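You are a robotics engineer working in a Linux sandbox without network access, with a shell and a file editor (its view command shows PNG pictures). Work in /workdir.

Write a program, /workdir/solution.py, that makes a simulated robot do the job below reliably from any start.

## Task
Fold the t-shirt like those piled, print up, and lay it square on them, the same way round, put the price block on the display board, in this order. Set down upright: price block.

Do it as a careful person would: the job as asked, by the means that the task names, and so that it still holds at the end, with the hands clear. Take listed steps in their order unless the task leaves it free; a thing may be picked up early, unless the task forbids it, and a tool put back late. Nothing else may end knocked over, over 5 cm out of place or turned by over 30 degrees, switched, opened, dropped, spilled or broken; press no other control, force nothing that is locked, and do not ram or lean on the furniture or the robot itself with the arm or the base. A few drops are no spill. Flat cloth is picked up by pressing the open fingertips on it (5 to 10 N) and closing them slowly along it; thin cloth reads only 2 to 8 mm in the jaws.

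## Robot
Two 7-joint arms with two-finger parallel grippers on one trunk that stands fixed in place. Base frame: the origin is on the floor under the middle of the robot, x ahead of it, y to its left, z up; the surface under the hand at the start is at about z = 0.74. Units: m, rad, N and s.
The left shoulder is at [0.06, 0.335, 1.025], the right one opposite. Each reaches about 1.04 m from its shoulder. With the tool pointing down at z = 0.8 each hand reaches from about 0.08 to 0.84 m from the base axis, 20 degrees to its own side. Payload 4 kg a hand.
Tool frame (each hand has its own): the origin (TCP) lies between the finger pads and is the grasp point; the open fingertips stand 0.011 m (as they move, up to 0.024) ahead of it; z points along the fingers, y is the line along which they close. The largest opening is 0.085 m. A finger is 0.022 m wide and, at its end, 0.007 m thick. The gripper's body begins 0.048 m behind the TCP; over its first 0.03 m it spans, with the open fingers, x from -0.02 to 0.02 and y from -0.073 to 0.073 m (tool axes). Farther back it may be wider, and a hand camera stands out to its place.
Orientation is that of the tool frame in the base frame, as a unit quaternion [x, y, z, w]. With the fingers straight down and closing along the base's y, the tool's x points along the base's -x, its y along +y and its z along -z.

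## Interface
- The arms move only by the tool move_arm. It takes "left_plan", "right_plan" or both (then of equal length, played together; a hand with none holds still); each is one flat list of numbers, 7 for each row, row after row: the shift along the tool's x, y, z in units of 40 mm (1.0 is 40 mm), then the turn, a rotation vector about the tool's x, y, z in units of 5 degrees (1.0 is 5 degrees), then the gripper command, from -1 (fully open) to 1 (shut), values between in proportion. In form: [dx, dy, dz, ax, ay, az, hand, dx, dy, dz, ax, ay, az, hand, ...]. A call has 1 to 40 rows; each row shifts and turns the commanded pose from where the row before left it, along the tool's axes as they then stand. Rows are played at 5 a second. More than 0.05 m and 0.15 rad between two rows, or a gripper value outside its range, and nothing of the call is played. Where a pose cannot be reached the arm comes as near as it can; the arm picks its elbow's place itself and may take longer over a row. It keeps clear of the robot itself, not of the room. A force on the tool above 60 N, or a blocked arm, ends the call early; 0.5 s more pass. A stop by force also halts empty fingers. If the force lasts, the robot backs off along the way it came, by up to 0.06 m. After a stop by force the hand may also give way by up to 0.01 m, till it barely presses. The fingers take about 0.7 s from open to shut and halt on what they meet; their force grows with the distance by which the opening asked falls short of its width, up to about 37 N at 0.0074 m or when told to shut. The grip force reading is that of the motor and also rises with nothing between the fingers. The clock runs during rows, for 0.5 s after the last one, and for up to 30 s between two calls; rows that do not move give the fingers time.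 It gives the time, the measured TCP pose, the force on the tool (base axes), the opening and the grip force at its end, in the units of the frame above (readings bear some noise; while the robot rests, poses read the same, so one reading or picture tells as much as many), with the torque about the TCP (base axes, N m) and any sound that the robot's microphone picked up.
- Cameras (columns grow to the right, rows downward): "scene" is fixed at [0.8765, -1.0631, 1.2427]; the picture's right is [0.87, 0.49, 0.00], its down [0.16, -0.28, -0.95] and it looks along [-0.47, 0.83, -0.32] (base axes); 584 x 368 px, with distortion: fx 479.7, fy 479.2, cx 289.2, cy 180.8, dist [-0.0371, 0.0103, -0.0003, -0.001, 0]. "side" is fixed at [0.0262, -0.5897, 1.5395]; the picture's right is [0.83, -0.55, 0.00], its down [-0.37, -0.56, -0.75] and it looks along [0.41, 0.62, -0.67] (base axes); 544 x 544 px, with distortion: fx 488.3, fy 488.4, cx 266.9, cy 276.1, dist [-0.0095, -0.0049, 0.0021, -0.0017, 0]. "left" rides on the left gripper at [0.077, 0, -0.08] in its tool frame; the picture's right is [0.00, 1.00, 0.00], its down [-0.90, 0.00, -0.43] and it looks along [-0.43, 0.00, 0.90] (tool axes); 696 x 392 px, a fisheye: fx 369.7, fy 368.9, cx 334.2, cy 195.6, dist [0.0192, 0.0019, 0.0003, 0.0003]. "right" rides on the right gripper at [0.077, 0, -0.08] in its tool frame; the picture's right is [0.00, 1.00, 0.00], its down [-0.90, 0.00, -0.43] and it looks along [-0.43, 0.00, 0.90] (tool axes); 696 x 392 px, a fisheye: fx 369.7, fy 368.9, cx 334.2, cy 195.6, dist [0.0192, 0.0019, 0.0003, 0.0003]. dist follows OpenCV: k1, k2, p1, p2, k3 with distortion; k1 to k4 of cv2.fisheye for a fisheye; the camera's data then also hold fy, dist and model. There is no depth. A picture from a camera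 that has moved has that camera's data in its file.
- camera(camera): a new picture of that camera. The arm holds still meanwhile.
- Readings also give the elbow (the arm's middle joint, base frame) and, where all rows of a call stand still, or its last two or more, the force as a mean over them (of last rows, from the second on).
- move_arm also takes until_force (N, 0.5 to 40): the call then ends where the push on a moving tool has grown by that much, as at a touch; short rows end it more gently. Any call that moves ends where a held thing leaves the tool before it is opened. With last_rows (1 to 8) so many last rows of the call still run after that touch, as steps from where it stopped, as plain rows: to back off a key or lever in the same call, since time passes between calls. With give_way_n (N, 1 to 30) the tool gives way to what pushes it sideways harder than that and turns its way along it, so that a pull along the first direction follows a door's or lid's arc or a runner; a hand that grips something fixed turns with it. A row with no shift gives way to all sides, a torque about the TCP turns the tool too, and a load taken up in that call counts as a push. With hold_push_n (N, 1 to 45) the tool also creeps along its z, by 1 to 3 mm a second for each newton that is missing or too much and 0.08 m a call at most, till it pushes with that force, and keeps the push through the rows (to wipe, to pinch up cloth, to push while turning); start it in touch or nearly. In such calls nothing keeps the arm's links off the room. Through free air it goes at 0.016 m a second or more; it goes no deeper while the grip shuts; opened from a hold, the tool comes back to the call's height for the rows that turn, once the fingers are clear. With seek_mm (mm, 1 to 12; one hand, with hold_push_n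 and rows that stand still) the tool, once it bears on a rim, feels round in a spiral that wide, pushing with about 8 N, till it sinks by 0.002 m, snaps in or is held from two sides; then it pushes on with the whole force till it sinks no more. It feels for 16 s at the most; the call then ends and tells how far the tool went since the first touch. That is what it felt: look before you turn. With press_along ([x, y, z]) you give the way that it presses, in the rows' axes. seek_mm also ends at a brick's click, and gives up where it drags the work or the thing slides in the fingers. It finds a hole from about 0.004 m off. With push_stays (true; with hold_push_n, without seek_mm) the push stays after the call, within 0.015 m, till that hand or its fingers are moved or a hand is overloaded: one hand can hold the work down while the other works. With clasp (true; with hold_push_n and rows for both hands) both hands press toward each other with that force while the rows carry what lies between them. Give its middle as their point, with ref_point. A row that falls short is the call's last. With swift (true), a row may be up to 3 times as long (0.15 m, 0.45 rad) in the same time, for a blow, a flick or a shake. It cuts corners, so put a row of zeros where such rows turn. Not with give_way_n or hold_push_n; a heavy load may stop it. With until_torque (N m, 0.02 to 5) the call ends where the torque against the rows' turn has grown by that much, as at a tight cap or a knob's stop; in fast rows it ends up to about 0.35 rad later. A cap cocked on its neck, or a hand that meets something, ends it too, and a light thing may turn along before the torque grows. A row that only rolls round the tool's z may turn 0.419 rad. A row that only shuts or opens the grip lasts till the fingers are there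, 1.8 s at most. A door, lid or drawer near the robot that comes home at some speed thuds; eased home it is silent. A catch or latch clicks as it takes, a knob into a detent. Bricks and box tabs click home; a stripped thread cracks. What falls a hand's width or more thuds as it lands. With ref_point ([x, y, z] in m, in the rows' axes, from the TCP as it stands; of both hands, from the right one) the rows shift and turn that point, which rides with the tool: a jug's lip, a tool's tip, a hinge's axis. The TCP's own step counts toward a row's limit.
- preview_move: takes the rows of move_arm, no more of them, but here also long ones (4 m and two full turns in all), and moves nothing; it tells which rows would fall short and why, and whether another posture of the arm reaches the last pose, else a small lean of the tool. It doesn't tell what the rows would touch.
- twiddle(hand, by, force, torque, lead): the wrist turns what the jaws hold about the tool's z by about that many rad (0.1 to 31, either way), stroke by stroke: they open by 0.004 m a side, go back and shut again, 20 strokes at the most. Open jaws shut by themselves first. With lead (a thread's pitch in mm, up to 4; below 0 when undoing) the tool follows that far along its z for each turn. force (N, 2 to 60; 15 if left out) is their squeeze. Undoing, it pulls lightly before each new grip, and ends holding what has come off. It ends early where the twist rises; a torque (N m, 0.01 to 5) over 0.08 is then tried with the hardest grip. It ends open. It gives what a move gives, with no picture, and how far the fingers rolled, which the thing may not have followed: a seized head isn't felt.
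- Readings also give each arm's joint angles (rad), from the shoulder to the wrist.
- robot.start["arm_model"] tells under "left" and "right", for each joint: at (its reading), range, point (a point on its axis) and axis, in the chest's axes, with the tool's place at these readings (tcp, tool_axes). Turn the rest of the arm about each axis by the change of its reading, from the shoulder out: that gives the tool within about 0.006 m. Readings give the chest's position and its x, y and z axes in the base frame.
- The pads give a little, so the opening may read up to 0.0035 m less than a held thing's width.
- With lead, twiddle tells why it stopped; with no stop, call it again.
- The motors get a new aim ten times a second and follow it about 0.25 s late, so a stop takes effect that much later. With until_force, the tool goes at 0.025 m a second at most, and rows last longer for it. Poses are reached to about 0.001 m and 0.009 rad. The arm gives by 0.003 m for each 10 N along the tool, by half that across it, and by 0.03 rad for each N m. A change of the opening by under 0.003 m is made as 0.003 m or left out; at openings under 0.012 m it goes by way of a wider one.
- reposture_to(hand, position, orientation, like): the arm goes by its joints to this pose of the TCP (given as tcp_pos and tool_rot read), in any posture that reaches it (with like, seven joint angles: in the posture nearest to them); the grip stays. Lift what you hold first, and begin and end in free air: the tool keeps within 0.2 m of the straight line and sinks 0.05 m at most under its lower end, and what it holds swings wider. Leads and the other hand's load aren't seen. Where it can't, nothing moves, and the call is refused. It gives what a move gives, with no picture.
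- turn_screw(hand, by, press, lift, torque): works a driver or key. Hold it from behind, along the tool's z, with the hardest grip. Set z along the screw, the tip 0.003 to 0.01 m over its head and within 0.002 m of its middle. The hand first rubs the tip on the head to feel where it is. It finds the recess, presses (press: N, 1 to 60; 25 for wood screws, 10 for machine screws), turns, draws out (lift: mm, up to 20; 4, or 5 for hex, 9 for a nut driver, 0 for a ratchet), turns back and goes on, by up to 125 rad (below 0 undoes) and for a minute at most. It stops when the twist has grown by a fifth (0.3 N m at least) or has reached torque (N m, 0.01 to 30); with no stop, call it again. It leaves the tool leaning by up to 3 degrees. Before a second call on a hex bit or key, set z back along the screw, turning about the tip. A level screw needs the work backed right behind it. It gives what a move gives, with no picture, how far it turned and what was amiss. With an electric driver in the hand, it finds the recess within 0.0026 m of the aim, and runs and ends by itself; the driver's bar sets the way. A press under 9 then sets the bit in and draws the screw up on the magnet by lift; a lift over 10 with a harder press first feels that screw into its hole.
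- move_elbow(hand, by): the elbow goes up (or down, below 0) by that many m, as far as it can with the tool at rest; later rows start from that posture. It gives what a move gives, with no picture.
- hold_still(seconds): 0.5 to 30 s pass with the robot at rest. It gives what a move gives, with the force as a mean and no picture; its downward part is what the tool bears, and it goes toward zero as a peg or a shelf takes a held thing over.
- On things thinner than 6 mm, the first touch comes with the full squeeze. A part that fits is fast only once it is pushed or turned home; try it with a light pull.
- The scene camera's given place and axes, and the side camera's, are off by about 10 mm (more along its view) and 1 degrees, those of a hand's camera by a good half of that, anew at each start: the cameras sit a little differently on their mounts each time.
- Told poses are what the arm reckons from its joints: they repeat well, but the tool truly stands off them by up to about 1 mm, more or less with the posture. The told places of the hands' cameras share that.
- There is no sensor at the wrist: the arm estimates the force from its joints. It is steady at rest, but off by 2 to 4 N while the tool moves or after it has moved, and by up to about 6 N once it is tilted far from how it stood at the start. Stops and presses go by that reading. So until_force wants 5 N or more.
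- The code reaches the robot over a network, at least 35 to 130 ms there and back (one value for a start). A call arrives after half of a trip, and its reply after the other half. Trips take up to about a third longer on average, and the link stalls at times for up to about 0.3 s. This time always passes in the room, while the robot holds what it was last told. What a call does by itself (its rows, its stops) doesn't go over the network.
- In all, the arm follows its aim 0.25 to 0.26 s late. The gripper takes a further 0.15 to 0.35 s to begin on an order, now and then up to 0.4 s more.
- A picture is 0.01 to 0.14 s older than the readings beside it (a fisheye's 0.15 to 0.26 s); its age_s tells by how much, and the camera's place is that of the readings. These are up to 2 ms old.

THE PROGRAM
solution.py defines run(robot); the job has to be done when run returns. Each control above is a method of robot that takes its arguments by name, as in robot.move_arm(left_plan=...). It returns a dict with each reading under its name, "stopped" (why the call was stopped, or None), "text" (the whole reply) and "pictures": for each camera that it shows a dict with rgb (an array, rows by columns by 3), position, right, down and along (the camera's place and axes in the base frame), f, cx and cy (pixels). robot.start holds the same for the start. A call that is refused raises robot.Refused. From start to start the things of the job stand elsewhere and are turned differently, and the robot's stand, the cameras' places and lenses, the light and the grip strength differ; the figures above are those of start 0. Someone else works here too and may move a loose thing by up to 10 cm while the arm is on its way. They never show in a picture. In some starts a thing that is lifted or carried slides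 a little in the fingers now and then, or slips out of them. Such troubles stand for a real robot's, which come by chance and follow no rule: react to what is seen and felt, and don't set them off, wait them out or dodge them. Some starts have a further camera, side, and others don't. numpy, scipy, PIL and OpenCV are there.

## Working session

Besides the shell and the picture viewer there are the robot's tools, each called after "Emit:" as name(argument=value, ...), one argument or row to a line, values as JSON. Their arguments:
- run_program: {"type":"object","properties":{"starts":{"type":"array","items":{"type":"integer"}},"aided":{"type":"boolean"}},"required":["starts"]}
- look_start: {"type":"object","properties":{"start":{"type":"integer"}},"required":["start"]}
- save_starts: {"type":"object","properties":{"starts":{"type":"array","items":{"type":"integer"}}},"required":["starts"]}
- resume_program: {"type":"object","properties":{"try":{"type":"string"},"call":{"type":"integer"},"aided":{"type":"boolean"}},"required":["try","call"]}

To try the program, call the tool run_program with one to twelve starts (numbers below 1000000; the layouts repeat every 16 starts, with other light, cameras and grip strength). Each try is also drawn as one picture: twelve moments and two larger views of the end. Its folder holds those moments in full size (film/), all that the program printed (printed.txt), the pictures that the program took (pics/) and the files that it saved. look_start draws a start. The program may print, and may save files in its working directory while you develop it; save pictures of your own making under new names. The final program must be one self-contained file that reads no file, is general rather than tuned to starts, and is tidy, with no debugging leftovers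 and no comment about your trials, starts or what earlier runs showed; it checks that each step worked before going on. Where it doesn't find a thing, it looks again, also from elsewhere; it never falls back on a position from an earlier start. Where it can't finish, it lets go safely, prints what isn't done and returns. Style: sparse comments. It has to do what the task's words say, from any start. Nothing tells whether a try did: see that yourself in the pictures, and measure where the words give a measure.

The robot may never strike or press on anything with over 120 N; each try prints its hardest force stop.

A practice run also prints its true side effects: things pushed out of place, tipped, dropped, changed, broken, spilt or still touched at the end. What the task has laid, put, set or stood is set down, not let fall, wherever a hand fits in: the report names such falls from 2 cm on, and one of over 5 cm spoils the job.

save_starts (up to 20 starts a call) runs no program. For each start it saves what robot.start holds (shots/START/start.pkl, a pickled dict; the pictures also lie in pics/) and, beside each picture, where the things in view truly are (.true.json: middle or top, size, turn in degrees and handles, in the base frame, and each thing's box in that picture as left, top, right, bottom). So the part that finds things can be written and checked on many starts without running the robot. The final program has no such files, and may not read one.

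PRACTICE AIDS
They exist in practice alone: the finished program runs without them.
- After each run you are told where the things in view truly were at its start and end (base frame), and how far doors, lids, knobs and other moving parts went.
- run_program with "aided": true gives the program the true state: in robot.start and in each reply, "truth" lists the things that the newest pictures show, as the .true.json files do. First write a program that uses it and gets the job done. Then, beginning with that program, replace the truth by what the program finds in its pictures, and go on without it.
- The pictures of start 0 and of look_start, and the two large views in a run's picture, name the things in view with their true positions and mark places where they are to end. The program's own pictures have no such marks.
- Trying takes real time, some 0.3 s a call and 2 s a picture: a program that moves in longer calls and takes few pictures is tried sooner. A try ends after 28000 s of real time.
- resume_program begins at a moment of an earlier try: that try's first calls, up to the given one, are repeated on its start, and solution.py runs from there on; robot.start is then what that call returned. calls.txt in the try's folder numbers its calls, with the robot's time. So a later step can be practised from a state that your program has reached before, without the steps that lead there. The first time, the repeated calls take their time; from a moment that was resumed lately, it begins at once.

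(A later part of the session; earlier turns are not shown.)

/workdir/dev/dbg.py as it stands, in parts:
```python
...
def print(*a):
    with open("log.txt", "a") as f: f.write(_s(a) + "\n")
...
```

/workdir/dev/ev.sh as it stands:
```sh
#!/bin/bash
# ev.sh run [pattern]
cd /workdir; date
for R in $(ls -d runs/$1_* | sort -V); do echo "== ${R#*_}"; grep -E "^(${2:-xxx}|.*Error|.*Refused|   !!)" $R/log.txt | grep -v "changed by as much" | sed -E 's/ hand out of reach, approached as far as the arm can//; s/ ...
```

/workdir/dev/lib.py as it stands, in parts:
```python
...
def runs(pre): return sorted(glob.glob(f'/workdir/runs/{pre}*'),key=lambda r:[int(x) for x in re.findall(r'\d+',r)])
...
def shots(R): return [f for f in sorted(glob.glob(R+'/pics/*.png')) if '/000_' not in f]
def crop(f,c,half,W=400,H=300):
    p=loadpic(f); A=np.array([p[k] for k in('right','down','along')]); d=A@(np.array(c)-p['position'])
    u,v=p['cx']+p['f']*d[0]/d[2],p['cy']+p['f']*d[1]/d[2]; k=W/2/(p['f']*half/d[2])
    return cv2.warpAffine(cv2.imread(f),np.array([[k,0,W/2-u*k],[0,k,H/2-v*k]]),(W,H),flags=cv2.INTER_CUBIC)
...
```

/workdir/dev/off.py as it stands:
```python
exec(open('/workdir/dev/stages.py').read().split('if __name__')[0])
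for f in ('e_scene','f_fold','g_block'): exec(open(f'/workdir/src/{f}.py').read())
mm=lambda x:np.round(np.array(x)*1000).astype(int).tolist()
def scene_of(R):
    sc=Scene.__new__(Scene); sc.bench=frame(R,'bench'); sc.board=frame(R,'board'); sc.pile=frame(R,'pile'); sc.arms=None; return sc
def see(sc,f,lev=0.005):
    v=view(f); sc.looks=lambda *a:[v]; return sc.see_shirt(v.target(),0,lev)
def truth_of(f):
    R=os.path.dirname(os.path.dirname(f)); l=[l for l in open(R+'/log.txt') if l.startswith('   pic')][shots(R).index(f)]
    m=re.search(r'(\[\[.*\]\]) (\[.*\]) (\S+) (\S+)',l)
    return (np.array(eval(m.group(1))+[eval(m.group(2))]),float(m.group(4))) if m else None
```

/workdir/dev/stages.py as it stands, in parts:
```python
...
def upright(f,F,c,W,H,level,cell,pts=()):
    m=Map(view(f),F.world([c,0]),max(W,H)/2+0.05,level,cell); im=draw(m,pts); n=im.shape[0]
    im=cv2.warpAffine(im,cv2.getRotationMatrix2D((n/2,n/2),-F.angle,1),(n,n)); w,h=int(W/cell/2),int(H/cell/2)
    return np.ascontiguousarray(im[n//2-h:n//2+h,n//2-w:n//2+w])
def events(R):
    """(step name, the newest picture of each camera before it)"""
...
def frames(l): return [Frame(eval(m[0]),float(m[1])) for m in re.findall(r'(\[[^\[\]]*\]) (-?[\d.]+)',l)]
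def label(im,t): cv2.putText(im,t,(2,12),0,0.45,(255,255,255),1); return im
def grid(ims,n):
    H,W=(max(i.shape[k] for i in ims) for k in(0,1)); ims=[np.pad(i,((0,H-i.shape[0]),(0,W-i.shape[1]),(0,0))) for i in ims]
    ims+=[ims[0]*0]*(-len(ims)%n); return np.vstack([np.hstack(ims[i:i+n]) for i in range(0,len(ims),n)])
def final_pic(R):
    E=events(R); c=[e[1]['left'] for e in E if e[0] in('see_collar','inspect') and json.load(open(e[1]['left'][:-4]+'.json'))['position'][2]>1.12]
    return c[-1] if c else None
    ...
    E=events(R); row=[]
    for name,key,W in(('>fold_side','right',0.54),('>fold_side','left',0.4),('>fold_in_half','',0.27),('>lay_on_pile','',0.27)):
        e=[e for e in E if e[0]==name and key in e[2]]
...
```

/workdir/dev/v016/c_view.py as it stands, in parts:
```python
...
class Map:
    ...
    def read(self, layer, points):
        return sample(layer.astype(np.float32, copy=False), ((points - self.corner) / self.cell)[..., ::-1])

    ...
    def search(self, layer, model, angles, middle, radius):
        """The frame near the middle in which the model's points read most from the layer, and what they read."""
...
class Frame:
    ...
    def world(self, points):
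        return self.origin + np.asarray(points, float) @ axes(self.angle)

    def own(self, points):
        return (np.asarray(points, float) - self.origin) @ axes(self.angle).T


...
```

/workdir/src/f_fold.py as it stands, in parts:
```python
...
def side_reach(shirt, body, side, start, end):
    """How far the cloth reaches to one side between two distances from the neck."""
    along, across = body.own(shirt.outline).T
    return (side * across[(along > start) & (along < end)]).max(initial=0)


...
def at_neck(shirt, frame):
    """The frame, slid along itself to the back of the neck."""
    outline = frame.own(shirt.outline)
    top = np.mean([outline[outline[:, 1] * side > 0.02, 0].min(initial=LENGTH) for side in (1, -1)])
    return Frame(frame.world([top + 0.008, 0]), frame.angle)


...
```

Emit:
run_program(
  starts=[35,36,37,38,39,40,41,42,43,28,45,46],
  aided=true,
)

```text
start 35: the program ran to its end; ended at 202 s after 84 calls; force stops 0; side effects: none; picture: runs/017_start35/film.png
truly, at the start (base frame, m): yellow t-shirt middle [0.681, -0.469, 0.772], its own corners (two of the hem, then the upper outer ends) [[0.604, -0.449, 0.741], [0.676, -0.463, 0.741], [0.697, -0.578, 0.741], [0.652, -0.379, 0.741]], the middle of its top edge [0.754, -0.516, 0.745], 21% lying open; price block middle [0.519, 0.378, 0.758], turned -63.0 degrees; display board top [0.461, 0.207, 0.752], turned -97.0 degrees; folded yellow t-shirt middle [0.623, 0.185, 0.783], turned -96.0 degrees; display board middle [0.59, 0.191, 0.746], turned -97.0 degrees; folded yellow t-shirt middle [0.626, 0.188, 0.762], turned -98.0 degrees
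truly, at the end (base frame, m): yellow t-shirt middle [0.607, 0.191, 0.81], its own corners (two of the hem, then the upper outer ends) [[0.701, 0.234, 0.795], [0.675, 0.114, 0.795], [0.634, 0.219, 0.824], [0.603, 0.13, 0.814]], the middle of its top edge [0.729, 0.174, 0.795], 26% lying open; price block middle [0.457, 0.208, 0.77], turned -97.0 degrees; display board top [0.461, 0.207, 0.752], turned -97.0 degrees; folded yellow t-shirt middle [0.623, 0.185, 0.783], turned -96.0 degrees; display board middle [0.59, 0.191, 0.746], turned -97.0 degrees; folded yellow t-shirt middle [0.626, 0.188, 0.762], turned -98.0 degrees

start 36: the program ran to its end; ended at 224 s after 101 calls; force stops 0; side effects: none; picture: runs/017_start36/film.png
truly, at the start (base frame, m): yellow t-shirt middle [0.443, -0.579, 0.772], its own corners (two of the hem, then the upper outer ends) [[0.364, -0.569, 0.741], [0.437, -0.575, 0.741], [0.473, -0.685, 0.741], [0.403, -0.494, 0.741]], the middle of its top edge [0.521, -0.618, 0.745], 21% lying open; price block middle [0.411, 0.31, 0.758], turned -92.0 degrees; display board top [0.377, 0.084, 0.752], turned -88.0 degrees; folded yellow t-shirt middle [0.54, 0.087, 0.783], turned -88.0 degrees; folded yellow t-shirt middle [0.543, 0.09, 0.762], turned -89.0 degrees; display board middle [0.507, 0.088, 0.746], turned -88.0 degrees
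truly, at the end (base frame, m): yellow t-shirt middle [0.519, 0.084, 0.808], its own corners (two of the hem, then the upper outer ends) [[0.623, 0.076, 0.801], [0.608, 0.04, 0.807], [0.559, 0.119, 0.813], [0.532, 0.011, 0.804]], the middle of its top edge [0.641, 0.083, 0.798], 25% lying open; price block middle [0.374, 0.084, 0.77], turned -88.0 degrees; display board top [0.377, 0.084, 0.752], turned -88.0 degrees; folded yellow t-shirt middle [0.541, 0.087, 0.783], turned -88.0 degrees; display board middle [0.507, 0.088, 0.746], turned -88.0 degrees; folded yellow t-shirt middle [0.543, 0.09, 0.762], turned -89.0 degrees

start 37: the program ran to its end; ended at 204 s after 93 calls; force stops 0; side effects: none; picture: runs/017_start37/film.png
truly, at the start (base frame, m): yellow t-shirt middle [0.505, -0.268, 0.772], its own corners (two of the hem, then the upper outer ends) [[0.426, -0.275, 0.741], [0.498, -0.265, 0.741], [0.557, -0.365, 0.741], [0.448, -0.193, 0.741]], the middle of its top edge [0.589, -0.289, 0.745], 21% lying open; price block middle [0.472, 0.503, 0.758], turned -101.0 degrees; display board top [0.426, 0.291, 0.752], turned -88.0 degrees; folded yellow t-shirt middle [0.589, 0.295, 0.783], turned -87.0 degrees; display board middle [0.556, 0.296, 0.746], turned -88.0 degrees; folded yellow t-shirt middle [0.592, 0.299, 0.762], turned -88.0 degrees
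truly, at the end (base frame, m): yellow t-shirt middle [0.563, 0.292, 0.806], its own corners (two of the hem, then the upper outer ends) [[0.663, 0.336, 0.813], [0.673, 0.244, 0.805], [0.563, 0.345, 0.814], [0.582, 0.223, 0.804]], the middle of its top edge [0.682, 0.305, 0.803], 27% lying open; price block middle [0.426, 0.291, 0.77], turned -88.0 degrees; display board top [0.426, 0.291, 0.752], turned -88.0 degrees; folded yellow t-shirt middle [0.59, 0.295, 0.783], turned -87.0 degrees; display board middle [0.556, 0.296, 0.746], turned -88.0 degrees; folded yellow t-shirt middle [0.592, 0.299, 0.762], turned -88.0 degrees

start 38: the program ran to its end; ended at 195 s after 83 calls; force stops 0; side effects: none; picture: runs/017_start38/film.png
truly, at the start (base frame, m): yellow t-shirt middle [0.707, -0.388, 0.772], its own corners (two of the hem, then the upper outer ends) [[0.63, -0.367, 0.741], [0.701, -0.383, 0.741], [0.722, -0.497, 0.741], [0.679, -0.298, 0.741]], the middle of its top edge [0.779, -0.436, 0.745], 20% lying open; price block middle [0.599, 0.504, 0.758], turned -114.0 degrees; display board top [0.57, 0.258, 0.752], turned -95.0 degrees; folded yellow t-shirt middle [0.732, 0.241, 0.783], turned -95.0 degrees; display board middle [0.699, 0.246, 0.746], turned -95.0 degrees; folded yellow t-shirt middle [0.735, 0.243, 0.762], turned -96.0 degrees
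truly, at the end (base frame, m): yellow t-shirt middle [0.728, 0.245, 0.806], its own corners (two of the hem, then the upper outer ends) [[0.861, 0.302, 0.788], [0.826, 0.145, 0.81], [0.735, 0.294, 0.815], [0.742, 0.182, 0.805]], the middle of its top edge [0.838, 0.236, 0.802], 28% lying open; price block middle [0.569, 0.258, 0.77], turned -95.0 degrees; display board top [0.57, 0.258, 0.752], turned -95.0 degrees; folded yellow t-shirt middle [0.732, 0.241, 0.783], turned -95.0 degrees; display board middle [0.699, 0.246, 0.746], turned -95.0 degrees; folded yellow t-shirt middle [0.735, 0.243, 0.762], turned -96.0 degrees

start 39: the program ran to its end; ended at 236 s after 96 calls; force stops 0; side effects: none; picture: runs/017_start39/film.png
truly, at the start (base frame, m): yellow t-shirt middle [0.389, -0.446, 0.772], its own corners (two of the hem, then the upper outer ends) [[0.313, -0.467, 0.741], [0.382, -0.444, 0.741], [0.458, -0.532, 0.741], [0.32, -0.382, 0.741]], the middle of its top edge [0.476, -0.451, 0.745], 21% lying open; price block middle [0.358, 0.454, 0.758], turned -83.0 degrees; display board top [0.311, 0.197, 0.752], turned -93.0 degrees; folded yellow t-shirt middle [0.474, 0.187, 0.783], turned -92.0 degrees; folded yellow t-shirt middle [0.477, 0.19, 0.762], turned -94.0 degrees; display board middle [0.441, 0.191, 0.746], turned -93.0 degrees
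truly, at the end (base frame, m): yellow t-shirt middle [0.464, 0.186, 0.809], its own corners (two of the hem, then the upper outer ends) [[0.568, 0.247, 0.795], [0.52, 0.088, 0.804], [0.475, 0.185, 0.822], [0.478, 0.139, 0.805]], the middle of its top edge [0.585, 0.176, 0.795], 28% lying open; price block middle [0.306, 0.197, 0.77], turned -93.0 degrees; display board top [0.311, 0.197, 0.752], turned -93.0 degrees; folded yellow t-shirt middle [0.474, 0.187, 0.783], turned -92.0 degrees; display board middle [0.441, 0.191, 0.746], turned -93.0 degrees; folded yellow t-shirt middle [0.477, 0.19, 0.762], turned -94.0 degrees

start 40: the program ran to its end; ended at 217 s after 97 calls; force stops 0; side effects: none; picture: runs/017_start40/film.png
truly, at the start (base frame, m): yellow t-shirt middle [0.563, -0.428, 0.772], its own corners (two of the hem, then the upper outer ends) [[0.484, -0.43, 0.741], [0.557, -0.425, 0.741], [0.609, -0.529, 0.741], [0.511, -0.35, 0.741]], the middle of its top edge [0.647, -0.454, 0.745], 20% lying open; price block middle [0.456, 0.411, 0.758], turned -96.0 degrees; display board top [0.423, 0.177, 0.752], turned -83.0 degrees; folded yellow t-shirt middle [0.585, 0.196, 0.783], turned -82.0 degrees; folded yellow t-shirt middle [0.587, 0.2, 0.762], turned -83.0 degrees; display board middle [0.552, 0.194, 0.746], turned -83.0 degrees
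truly, at the end (base frame, m): yellow t-shirt middle [0.559, 0.195, 0.808], its own corners (two of the hem, then the upper outer ends) [[0.665, 0.251, 0.795], [0.646, 0.181, 0.802], [0.594, 0.206, 0.812], [0.579, 0.15, 0.803]], the middle of its top edge [0.679, 0.21, 0.797], 25% lying open; price block middle [0.422, 0.179, 0.77], turned -83.0 degrees; display board top [0.423, 0.177, 0.752], turned -83.0 degrees; folded yellow t-shirt middle [0.586, 0.196, 0.783], turned -82.0 degrees; display board middle [0.552, 0.194, 0.746], turned -83.0 degrees; folded yellow t-shirt middle [0.588, 0.2, 0.762], turned -83.0 degrees

start 41: the program ran to its end; ended at 195 s after 95 calls; force stops 0; side effects: none; picture: runs/017_start41/film.png
truly, at the start (base frame, m): yellow t-shirt middle [0.601, -0.461, 0.772], its own corners (two of the hem, then the upper outer ends) [[0.522, -0.471, 0.741], [0.594, -0.458, 0.741], [0.656, -0.556, 0.741], [0.541, -0.388, 0.741]], the middle of its top edge [0.686, -0.479, 0.745], 20% lying open; price block middle [0.585, 0.46, 0.758], turned -72.0 degrees; display board top [0.532, 0.229, 0.752], turned -103.0 degrees; folded yellow t-shirt middle [0.691, 0.191, 0.783], turned -102.0 degrees; display board middle [0.659, 0.2, 0.746], turned -103.0 degrees; folded yellow t-shirt middle [0.694, 0.193, 0.762], turned -103.0 degrees
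truly, at the end (base frame, m): yellow t-shirt middle [0.671, 0.191, 0.806], its own corners (two of the hem, then the upper outer ends) [[0.802, 0.253, 0.803], [0.76, 0.09, 0.803], [0.693, 0.218, 0.802], [0.667, 0.122, 0.802]], the middle of its top edge [0.786, 0.171, 0.804], 29% lying open; price block middle [0.531, 0.229, 0.77], turned -103.0 degrees; display board top [0.532, 0.229, 0.752], turned -103.0 degrees; folded yellow t-shirt middle [0.691, 0.191, 0.783], turned -102.0 degrees; display board middle [0.659, 0.2, 0.746], turned -103.0 degrees; folded yellow t-shirt middle [0.694, 0.193, 0.762], turned -103.0 degrees

start 42: the program ran to its end; ended at 211 s after 86 calls; force stops 0; side effects: none; picture: runs/017_start42/film.png
truly, at the start (base frame, m): yellow t-shirt middle [0.622, -0.396, 0.772], its own corners (two of the hem, then the upper outer ends) [[0.548, -0.37, 0.741], [0.618, -0.39, 0.741], [0.63, -0.506, 0.741], [0.601, -0.304, 0.741]], the middle of its top edge [0.691, -0.449, 0.745], 20% lying open; price block middle [0.481, 0.453, 0.758], turned -114.0 degrees; display board top [0.411, 0.251, 0.752], turned -99.0 degrees; folded yellow t-shirt middle [0.572, 0.224, 0.783], turned -98.0 degrees; folded yellow t-shirt middle [0.575, 0.226, 0.762], turned -100.0 degrees; display board middle [0.539, 0.231, 0.746], turned -99.0 degrees
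truly, at the end (base frame, m): yellow t-shirt middle [0.563, 0.231, 0.809], its own corners (two of the hem, then the upper outer ends) [[0.654, 0.27, 0.796], [0.607, 0.184, 0.796], [0.602, 0.241, 0.806], [0.594, 0.17, 0.803]], the middle of its top edge [0.695, 0.201, 0.79], 29% lying open; price block middle [0.409, 0.256, 0.77], turned -99.0 degrees; display board top [0.411, 0.251, 0.752], turned -99.0 degrees; folded yellow t-shirt middle [0.572, 0.224, 0.783], turned -98.0 degrees; display board middle [0.539, 0.231, 0.746], turned -99.0 degrees; folded yellow t-shirt middle [0.575, 0.226, 0.762], turned -100.0 degrees

start 43: the program ran to its end; ended at 206 s after 90 calls; force stops 0; side effects: none; picture: runs/017_start43/film.png
truly, at the start (base frame, m): yellow t-shirt middle [0.592, -0.377, 0.772], its own corners (two of the hem, then the upper outer ends) [[0.514, -0.393, 0.741], [0.584, -0.375, 0.741], [0.655, -0.467, 0.741], [0.526, -0.309, 0.741]], the middle of its top edge [0.678, -0.387, 0.745], 21% lying open; price block middle [0.478, 0.461, 0.758], turned -99.0 degrees; display board top [0.424, 0.271, 0.752], turned -99.0 degrees; folded yellow t-shirt middle [0.585, 0.242, 0.783], turned -99.0 degrees; folded yellow t-shirt middle [0.588, 0.245, 0.762], turned -100.0 degrees; display board middle [0.553, 0.25, 0.746], turned -99.0 degrees
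truly, at the end (base frame, m): yellow t-shirt middle [0.582, 0.242, 0.806], its own corners (two of the hem, then the upper outer ends) [[0.684, 0.327, 0.787], [0.648, 0.113, 0.789], [0.599, 0.282, 0.814], [0.606, 0.186, 0.802]], the middle of its top edge [0.701, 0.219, 0.793], 31% lying open; price block middle [0.421, 0.274, 0.77], turned -100.0 degrees; display board top [0.424, 0.271, 0.752], turned -99.0 degrees; folded yellow t-shirt middle [0.585, 0.242, 0.783], turned -99.0 degrees; display board middle [0.553, 0.25, 0.746], turned -99.0 degrees; folded yellow t-shirt middle [0.588, 0.245, 0.762], turned -100.0 degrees

start 28: the program ran to its end; ended at 198 s after 96 calls; force stops 0; side effects: none; picture: runs/017_start28/film.png
truly, at the start (base frame, m): yellow t-shirt middle [0.678, -0.338, 0.772], its own corners (two of the hem, then the upper outer ends) [[0.599, -0.327, 0.741], [0.672, -0.334, 0.741], [0.707, -0.445, 0.741], [0.639, -0.252, 0.741]], the middle of its top edge [0.756, -0.377, 0.745], 21% lying open; price block middle [0.588, 0.545, 0.758], turned -91.0 degrees; display board top [0.509, 0.3, 0.752], turned -93.0 degrees; folded yellow t-shirt middle [0.672, 0.289, 0.783], turned -92.0 degrees; display board middle [0.639, 0.293, 0.746], turned -93.0 degrees; folded yellow t-shirt middle [0.675, 0.292, 0.762], turned -94.0 degrees
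truly, at the end (base frame, m): yellow t-shirt middle [0.656, 0.29, 0.806], its own corners (two of the hem, then the upper outer ends) [[0.751, 0.382, 0.792], [0.718, 0.26, 0.805], [0.725, 0.312, 0.807], [0.71, 0.287, 0.799]], the middle of its top edge [0.783, 0.284, 0.795], 31% lying open; price block middle [0.507, 0.301, 0.77], turned -92.0 degrees; display board top [0.509, 0.3, 0.752], turned -93.0 degrees; folded yellow t-shirt middle [0.673, 0.289, 0.783], turned -92.0 degrees; display board middle [0.639, 0.293, 0.746], turned -93.0 degrees; folded yellow t-shirt middle [0.675, 0.292, 0.762], turned -94.0 degrees

start 45: the program ran to its end; ended at 222 s after 98 calls; force stops 0; side effects: none; picture: runs/017_start45/film.png
truly, at the start (base frame, m): yellow t-shirt middle [0.645, -0.473, 0.772], its own corners (two of the hem, then the upper outer ends) [[0.57, -0.448, 0.741], [0.64, -0.467, 0.741], [0.655, -0.583, 0.741], [0.623, -0.381, 0.741]], the middle of its top edge [0.715, -0.525, 0.745], 20% lying open; price block middle [0.534, 0.4, 0.758], turned -64.0 degrees; display board top [0.452, 0.15, 0.752], turned -85.0 degrees; folded yellow t-shirt middle [0.615, 0.161, 0.783], turned -84.0 degrees; display board middle [0.582, 0.161, 0.746], turned -85.0 degrees; folded yellow t-shirt middle [0.618, 0.165, 0.762], turned -86.0 degrees
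truly, at the end (base frame, m): yellow t-shirt middle [0.596, 0.172, 0.804], its own corners (two of the hem, then the upper outer ends) [[0.656, 0.303, 0.744], [0.66, 0.062, 0.777], [0.642, 0.2, 0.822], [0.642, 0.152, 0.8]], the middle of its top edge [0.732, 0.174, 0.794], 33% lying open; price block middle [0.449, 0.153, 0.77], turned -85.0 degrees; display board top [0.452, 0.15, 0.752], turned -85.0 degrees; folded yellow t-shirt middle [0.616, 0.161, 0.783], turned -84.0 degrees; display board middle [0.582, 0.161, 0.746], turned -85.0 degrees; folded yellow t-shirt middle [0.618, 0.165, 0.762], turned -86.0 degrees

start 46: the program ran to its end; ended at 202 s after 89 calls; force stops 0; side effects: none; picture: runs/017_start46/film.png
truly, at the start (base frame, m): yellow t-shirt middle [0.518, 0.024, 0.772], its own corners (two of the hem, then the upper outer ends) [[0.447, -0.013, 0.741], [0.51, 0.024, 0.741], [0.603, -0.046, 0.741], [0.436, 0.072, 0.741]], the middle of its top edge [0.604, 0.037, 0.745], 20% lying open; price block middle [0.413, 0.911, 0.758], turned -81.0 degrees; display board top [0.381, 0.712, 0.752], turned -105.0 degrees; folded yellow t-shirt middle [0.538, 0.667, 0.783], turned -105.0 degrees; folded yellow t-shirt middle [0.542, 0.669, 0.762], turned -106.0 degrees; display board middle [0.507, 0.678, 0.746], turned -105.0 degrees
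truly, at the end (base frame, m): yellow t-shirt middle [0.526, 0.673, 0.81], its own corners (two of the hem, then the upper outer ends) [[0.635, 0.745, 0.787], [0.577, 0.614, 0.804], [0.588, 0.675, 0.808], [0.559, 0.648, 0.799]], the middle of its top edge [0.65, 0.641, 0.795], 29% lying open; price block middle [0.376, 0.719, 0.77], turned -106.0 degrees; display board top [0.381, 0.712, 0.752], turned -105.0 degrees; folded yellow t-shirt middle [0.538, 0.667, 0.783], turned -105.0 degrees; display board middle [0.507, 0.678, 0.746], turned -105.0 degrees; folded yellow t-shirt middle [0.542, 0.669, 0.762], turned -106.0 degrees
```

```bash
cd /workdir && dev/ev.sh 017 "Trouble|see_collar" 70 | tr '\n' ' ' | sed 's/== /\n/g; s/see_collar//g'; echo; python3 dev/stages.py 017 0.002; cat > dev/tab.py <<'E'
exec(open('/workdir/dev/off.py').read())
ims=[]
for R in runs(sys.argv[1]):
  try:
    E=events(R); sc=scene_of(R); p=sc.pile
    e=[e for e in E if e[0]=='>fold_in_half'][-1]; b=frames(e[2])[0]; st=see(sc,e[1]['right'],0.008)
    e=[e for e in E if e[0]=='>lay_on_pile'][-1]; sh=see(sc,e[1]['right'],0.012); b=at_neck(sh,b); s1=b.own(sh.outline); T1=truth_of(e[1]['right'])
    Sc=[f for f in shots(R) if 'scene' in f]
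    if Sc: ims.append(label(crop(Sc[-1],[*p.origin,0.8],0.19,480,300),R[-2:]))
    out=[R.split('start')[1],'hemW',mm(sum(side_reach(st,b,s,0.38,0.41) for s in(1,-1))),'L',[mm(s1[abs(s1[:,1]-y)<0.01,0].max()) for y in(0.055,-0.055)],'W',[mm(sum(side_reach(sh,b,s,x-0.02,x+0.02) for s in(1,-1))) for x in(0.06,0.18)]]
    if T1:
        T2=truth_of(final_pic(R))[0]
        out+=['hem',mm(b.own(T1[0][:2,:2])),'->',mm(p.own(T2[:2,:2])),mm(T2[:2,2]-0.793),'neck',mm(p.own(T2[4,:2])),'top',mm(T1[1]-0.74),[mm(truth_of(f)[1]-0.793) for f in Sc]]
    out+=['blk',[re.search(r'at=\[.*?, .*?, (.*?)\]',e[2]).group(1) for e in E if e[0]=='block'][-1:]]
    print(*out)
  except Exception as x: print(R,repr(x))
if ims: cv2.imwrite('/tmp/m2.jpg',grid(ims,4))
E
python3 dev/tab.py 017
```

```text
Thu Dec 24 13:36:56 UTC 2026 
start28  [0.118, -0.015] 0.014 #64  [0.115, -0.017] 0.026 #65  [0.117, 0.007] 0.015 #69  [0.117, 0.001] 0.023 #70  [0.108, 0.0] 0.041 #75 
start35  [0.115, -0.001] 0.027 #66  [0.117, 0.006] 0.028 #67  [0.105, 0.004] 0.043 #72 
start36  [0.113, 0.017] 0.027 #67  [0.116, 0.03] 0.015 #68  [0.111, -0.006] 0.023 #72  [0.121, -0.01] 0.016 #73  [0.097, 0.003] 0.039 #78 
start37  [0.101, 0.0] 0.031 #64  [0.095, 0.009] 0.029 #65  [0.088, 0.009] 0.039 #70 
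start38  [0.104, 0.018] 0.027 #65  [0.119, -0.006] 0.028 #66  [0.1, 0.014] 0.028 #71 
start39  [0.126, -0.009] 0.025 #75  [0.126, -0.004] 0.023 #76  [0.113, -0.004] 0.038 #82 
start40  [0.107, -0.005] 0.027 #64  [0.106, -0.0] 0.023 #65  [0.095, 0.0] 0.039 #70 
start41  [0.105, 0.011] 0.034 #63  [0.099, 0.022] 0.025 #64  [0.099, 0.002] 0.032 #68  [0.1, 0.007] 0.028 #69  [0.093, 0.008] 0.039 #74 
start42  [0.13, -0.008] 0.027 #66  [0.128, -0.004] 0.026 #67  [0.12, 0.002] 0.035 #72 
start43  [0.126, -0.01] 0.027 #65  [0.122, -0.01] 0.029 #66  [0.127, -0.003] 0.023 #70  [0.125, -0.004] 0.023 #71  [0.115, 0.001] 0.031 #76 
start45  [0.117, -0.026] 0.017 #65  [0.12, -0.02] 0.027 #66  [0.126, -0.002] 0.012 #70  [0.125, -0.0] 0.025 #71  [0.113, 0.009] 0.031 #77 
start46  [0.136, -0.013] 0.015 #66  [0.13, -0.015] 0.033 #67  [0.137, -0.006] 0.019 #71  [0.136, -0.005] 0.037 #72  [0.113, 0.004] 0.045 #77 
28 hemW 144 L [206, 212] W [177, 195] hem [[38, 5], [28, -32]] -> [[72, 93], [44, -29]] [0, 12] neck [108, -4] top 50 [42, 37] blk ['0.015']
35 hemW 124 L [196, 211] W [175, 182] hem [[14, 13], [10, -35]] -> [[70, 55], [56, -67]] [2, 2] neck [104, -2] top 47 [45] blk ['0.02']
36 hemW 145 L [206, 218] W [169, 176] hem [[5, -9], [10, -25]] -> [[79, -16], [63, -50]] [8, 11] neck [98, -8] top 41 [39, 38] blk ['0.019']
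37 hemW 147 L [210, 213] W [175, 191] hem [[18, 0], [0, -27]] -> [[72, 36], [76, -56]] [20, 12] neck [89, 4] top 45 [38, 36] blk ['0.02']
38 hemW 155 L [193, 201] W [183, 178] hem [[9, -7], [-18, -49]] -> [[121, 69], [96, -90]] [-5, 17] neck [102, 2] top 46 [42] blk ['0.02']
39 hemW 160 L [196, 208] W [171, 192] hem [[5, -2], [22, -70]] -> [[90, 61], [47, -99]] [2, 11] neck [109, -9] top 56 [39] blk ['0.019']
40 hemW 134 L [200, 206] W [162, 168] hem [[4, -16], [10, -37]] -> [[83, 39], [55, -27]] [2, 9] neck [92, -3] top 49 [42, 39] blk ['0.017']
41 hemW 137 L [213, 207] W [164, 194] hem [[16, -2], [-3, -15]] -> [[94, 82], [84, -86]] [10, 9] neck [95, -1] top 46 [37, 35] blk ['0.015']
42 hemW 164 L [203, 216] W [186, 192] hem [[38, 10], [23, -34]] -> [[73, 52], [38, -39]] [3, 3] neck [123, -11] top 47 [39] blk ['0.018']
43 hemW 153 L [208, 202] W [202, 185] hem [[8, 10], [23, -129]] -> [[85, 95], [80, -122]] [-6, -4] neck [118, -10] top 46 [37] blk ['0.019']
45 hemW 152 L [204, 222] W [178, 201] hem [[42, -1], [30, -52]] -> [[55, 134], [35, -106]] [-48, -14] neck [117, -2] top 53 [43, 43] blk ['0.015']
46 hemW 139 L [205, 201] W [174, 176] hem [[14, 18], [-5, -49]] -> [[75, 96], [50, -45]] [-6, 11] neck [115, -1] top 53 [45] blk ['0.017']
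```

View /tmp/m1.jpg

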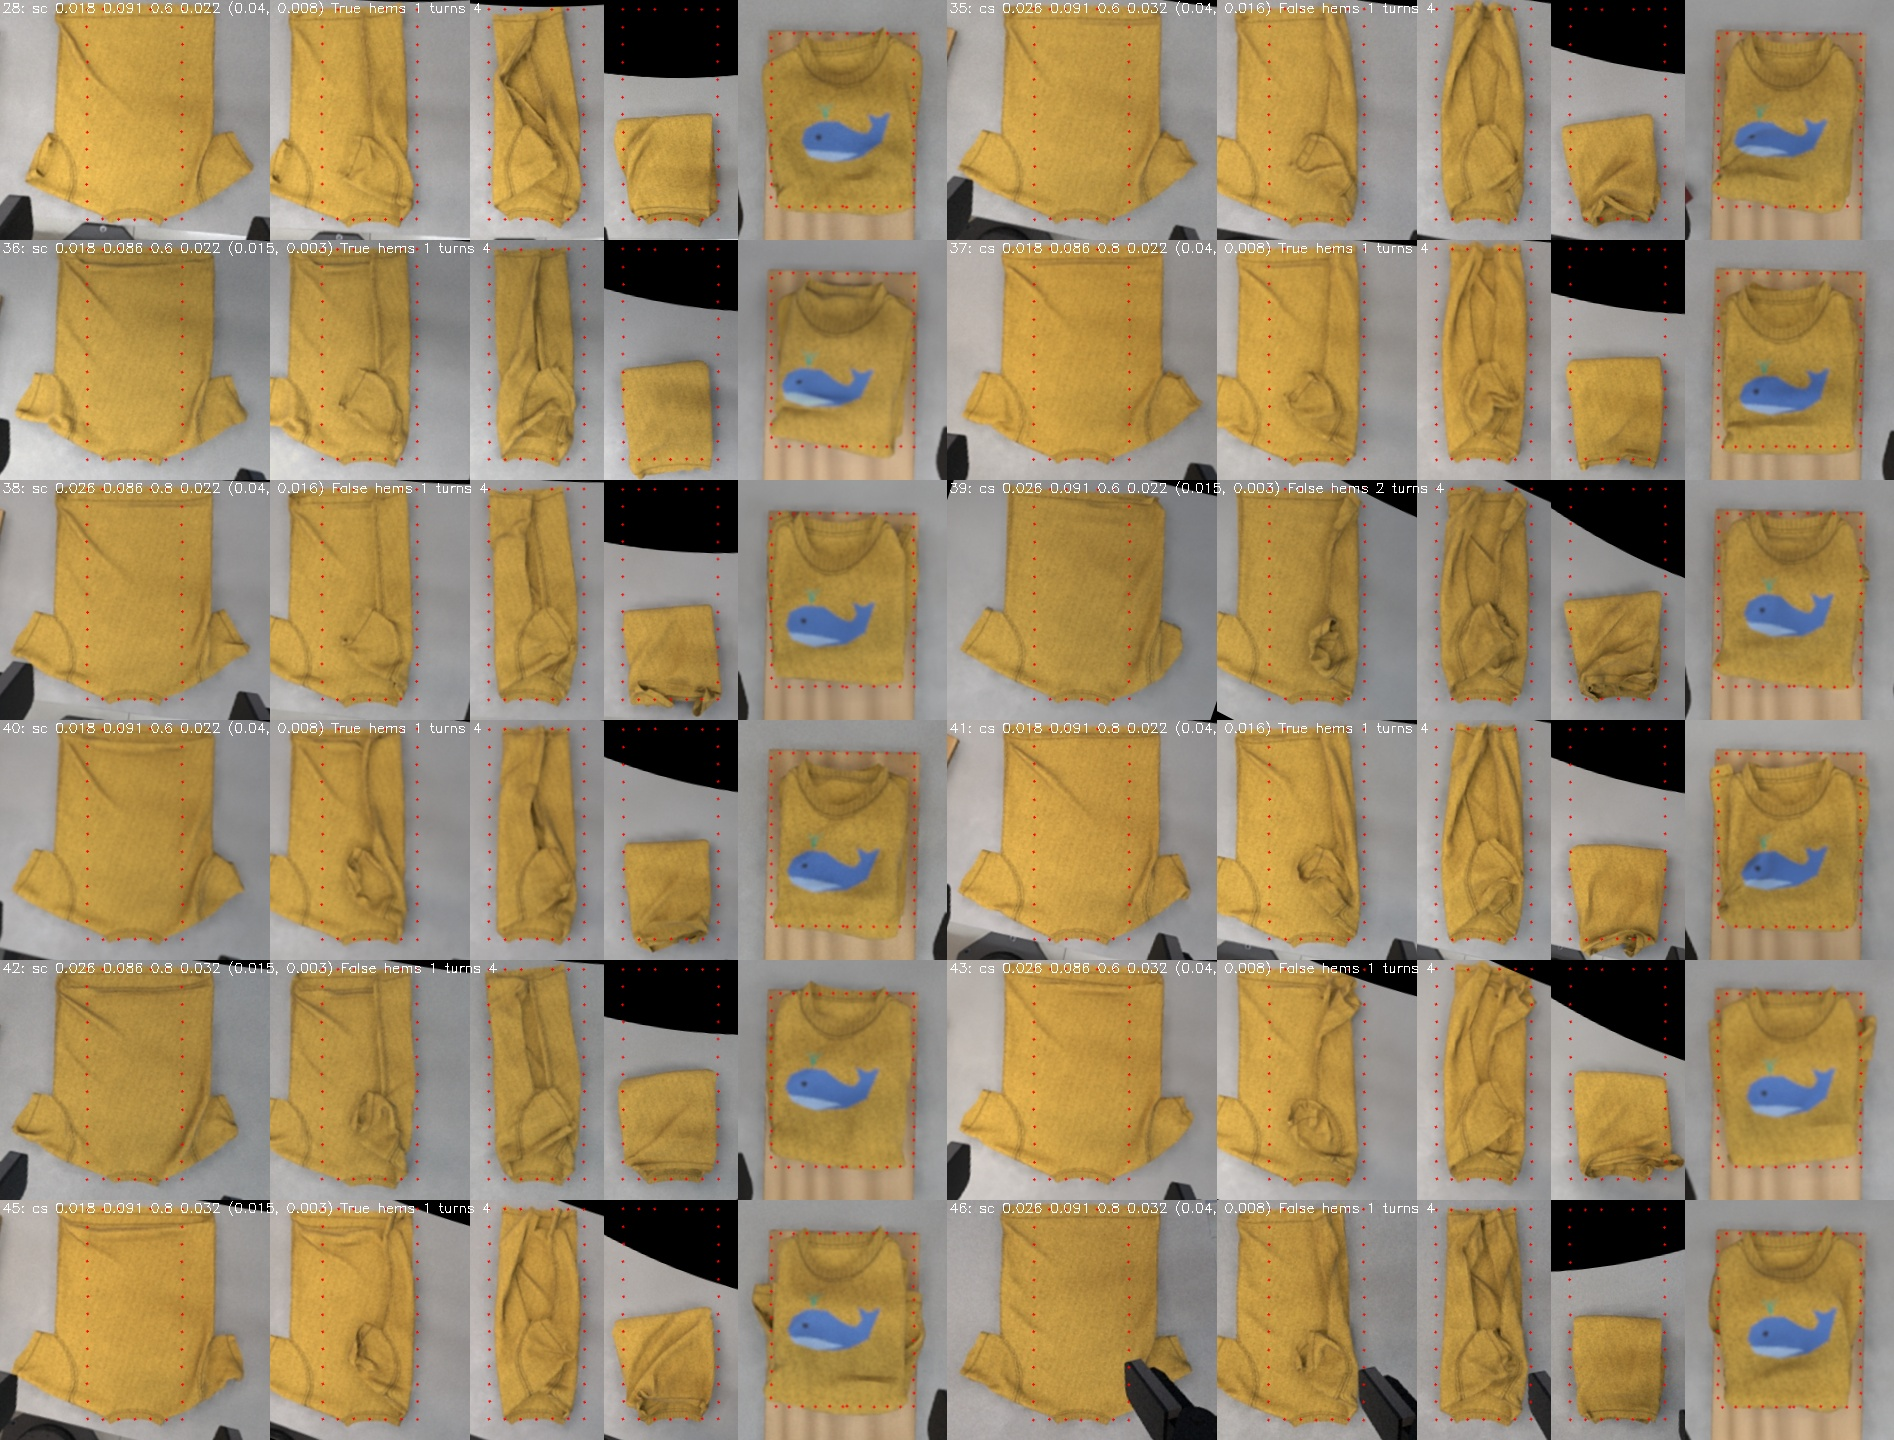

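```bash
cd /workdir && cat > /tmp/a.py <<'E'
exec(open('/workdir/dev/off.py').read())
ims=[]
for R in runs('016')[:10]+runs('017'):
    E=events(R)
    if "'cs'" in E[0][2]: continue
    T=[e for e in E if e[0]=='>turn_in']; P=[e[2] for e in E if e[0]=='pinch']; b=frames(T[2][2])[0]
    k=[i for i,e in enumerate(E) if e is T[2]][0]; l=[e[2] for e in E[k:] if e[0] in('pinch','carry')][:2]
    ims.append(label(upright(T[3][1]['right'],b,0.26,0.33,0.38,0.008,0.00135,[b.world([[0.38,0.148],[0.386,0.03]])]),R[-11:-8]+'/'+R[-2:]+' '+re.search(r'w=(\S+)',l[0]).group(1)+' '+re.search(r'o=(\[.*?\])',l[0]).group(1)))
cv2.imwrite('/tmp/m1.jpg',grid(ims,8))
E
python3 /tmp/a.py
```

```text
(no output)
```

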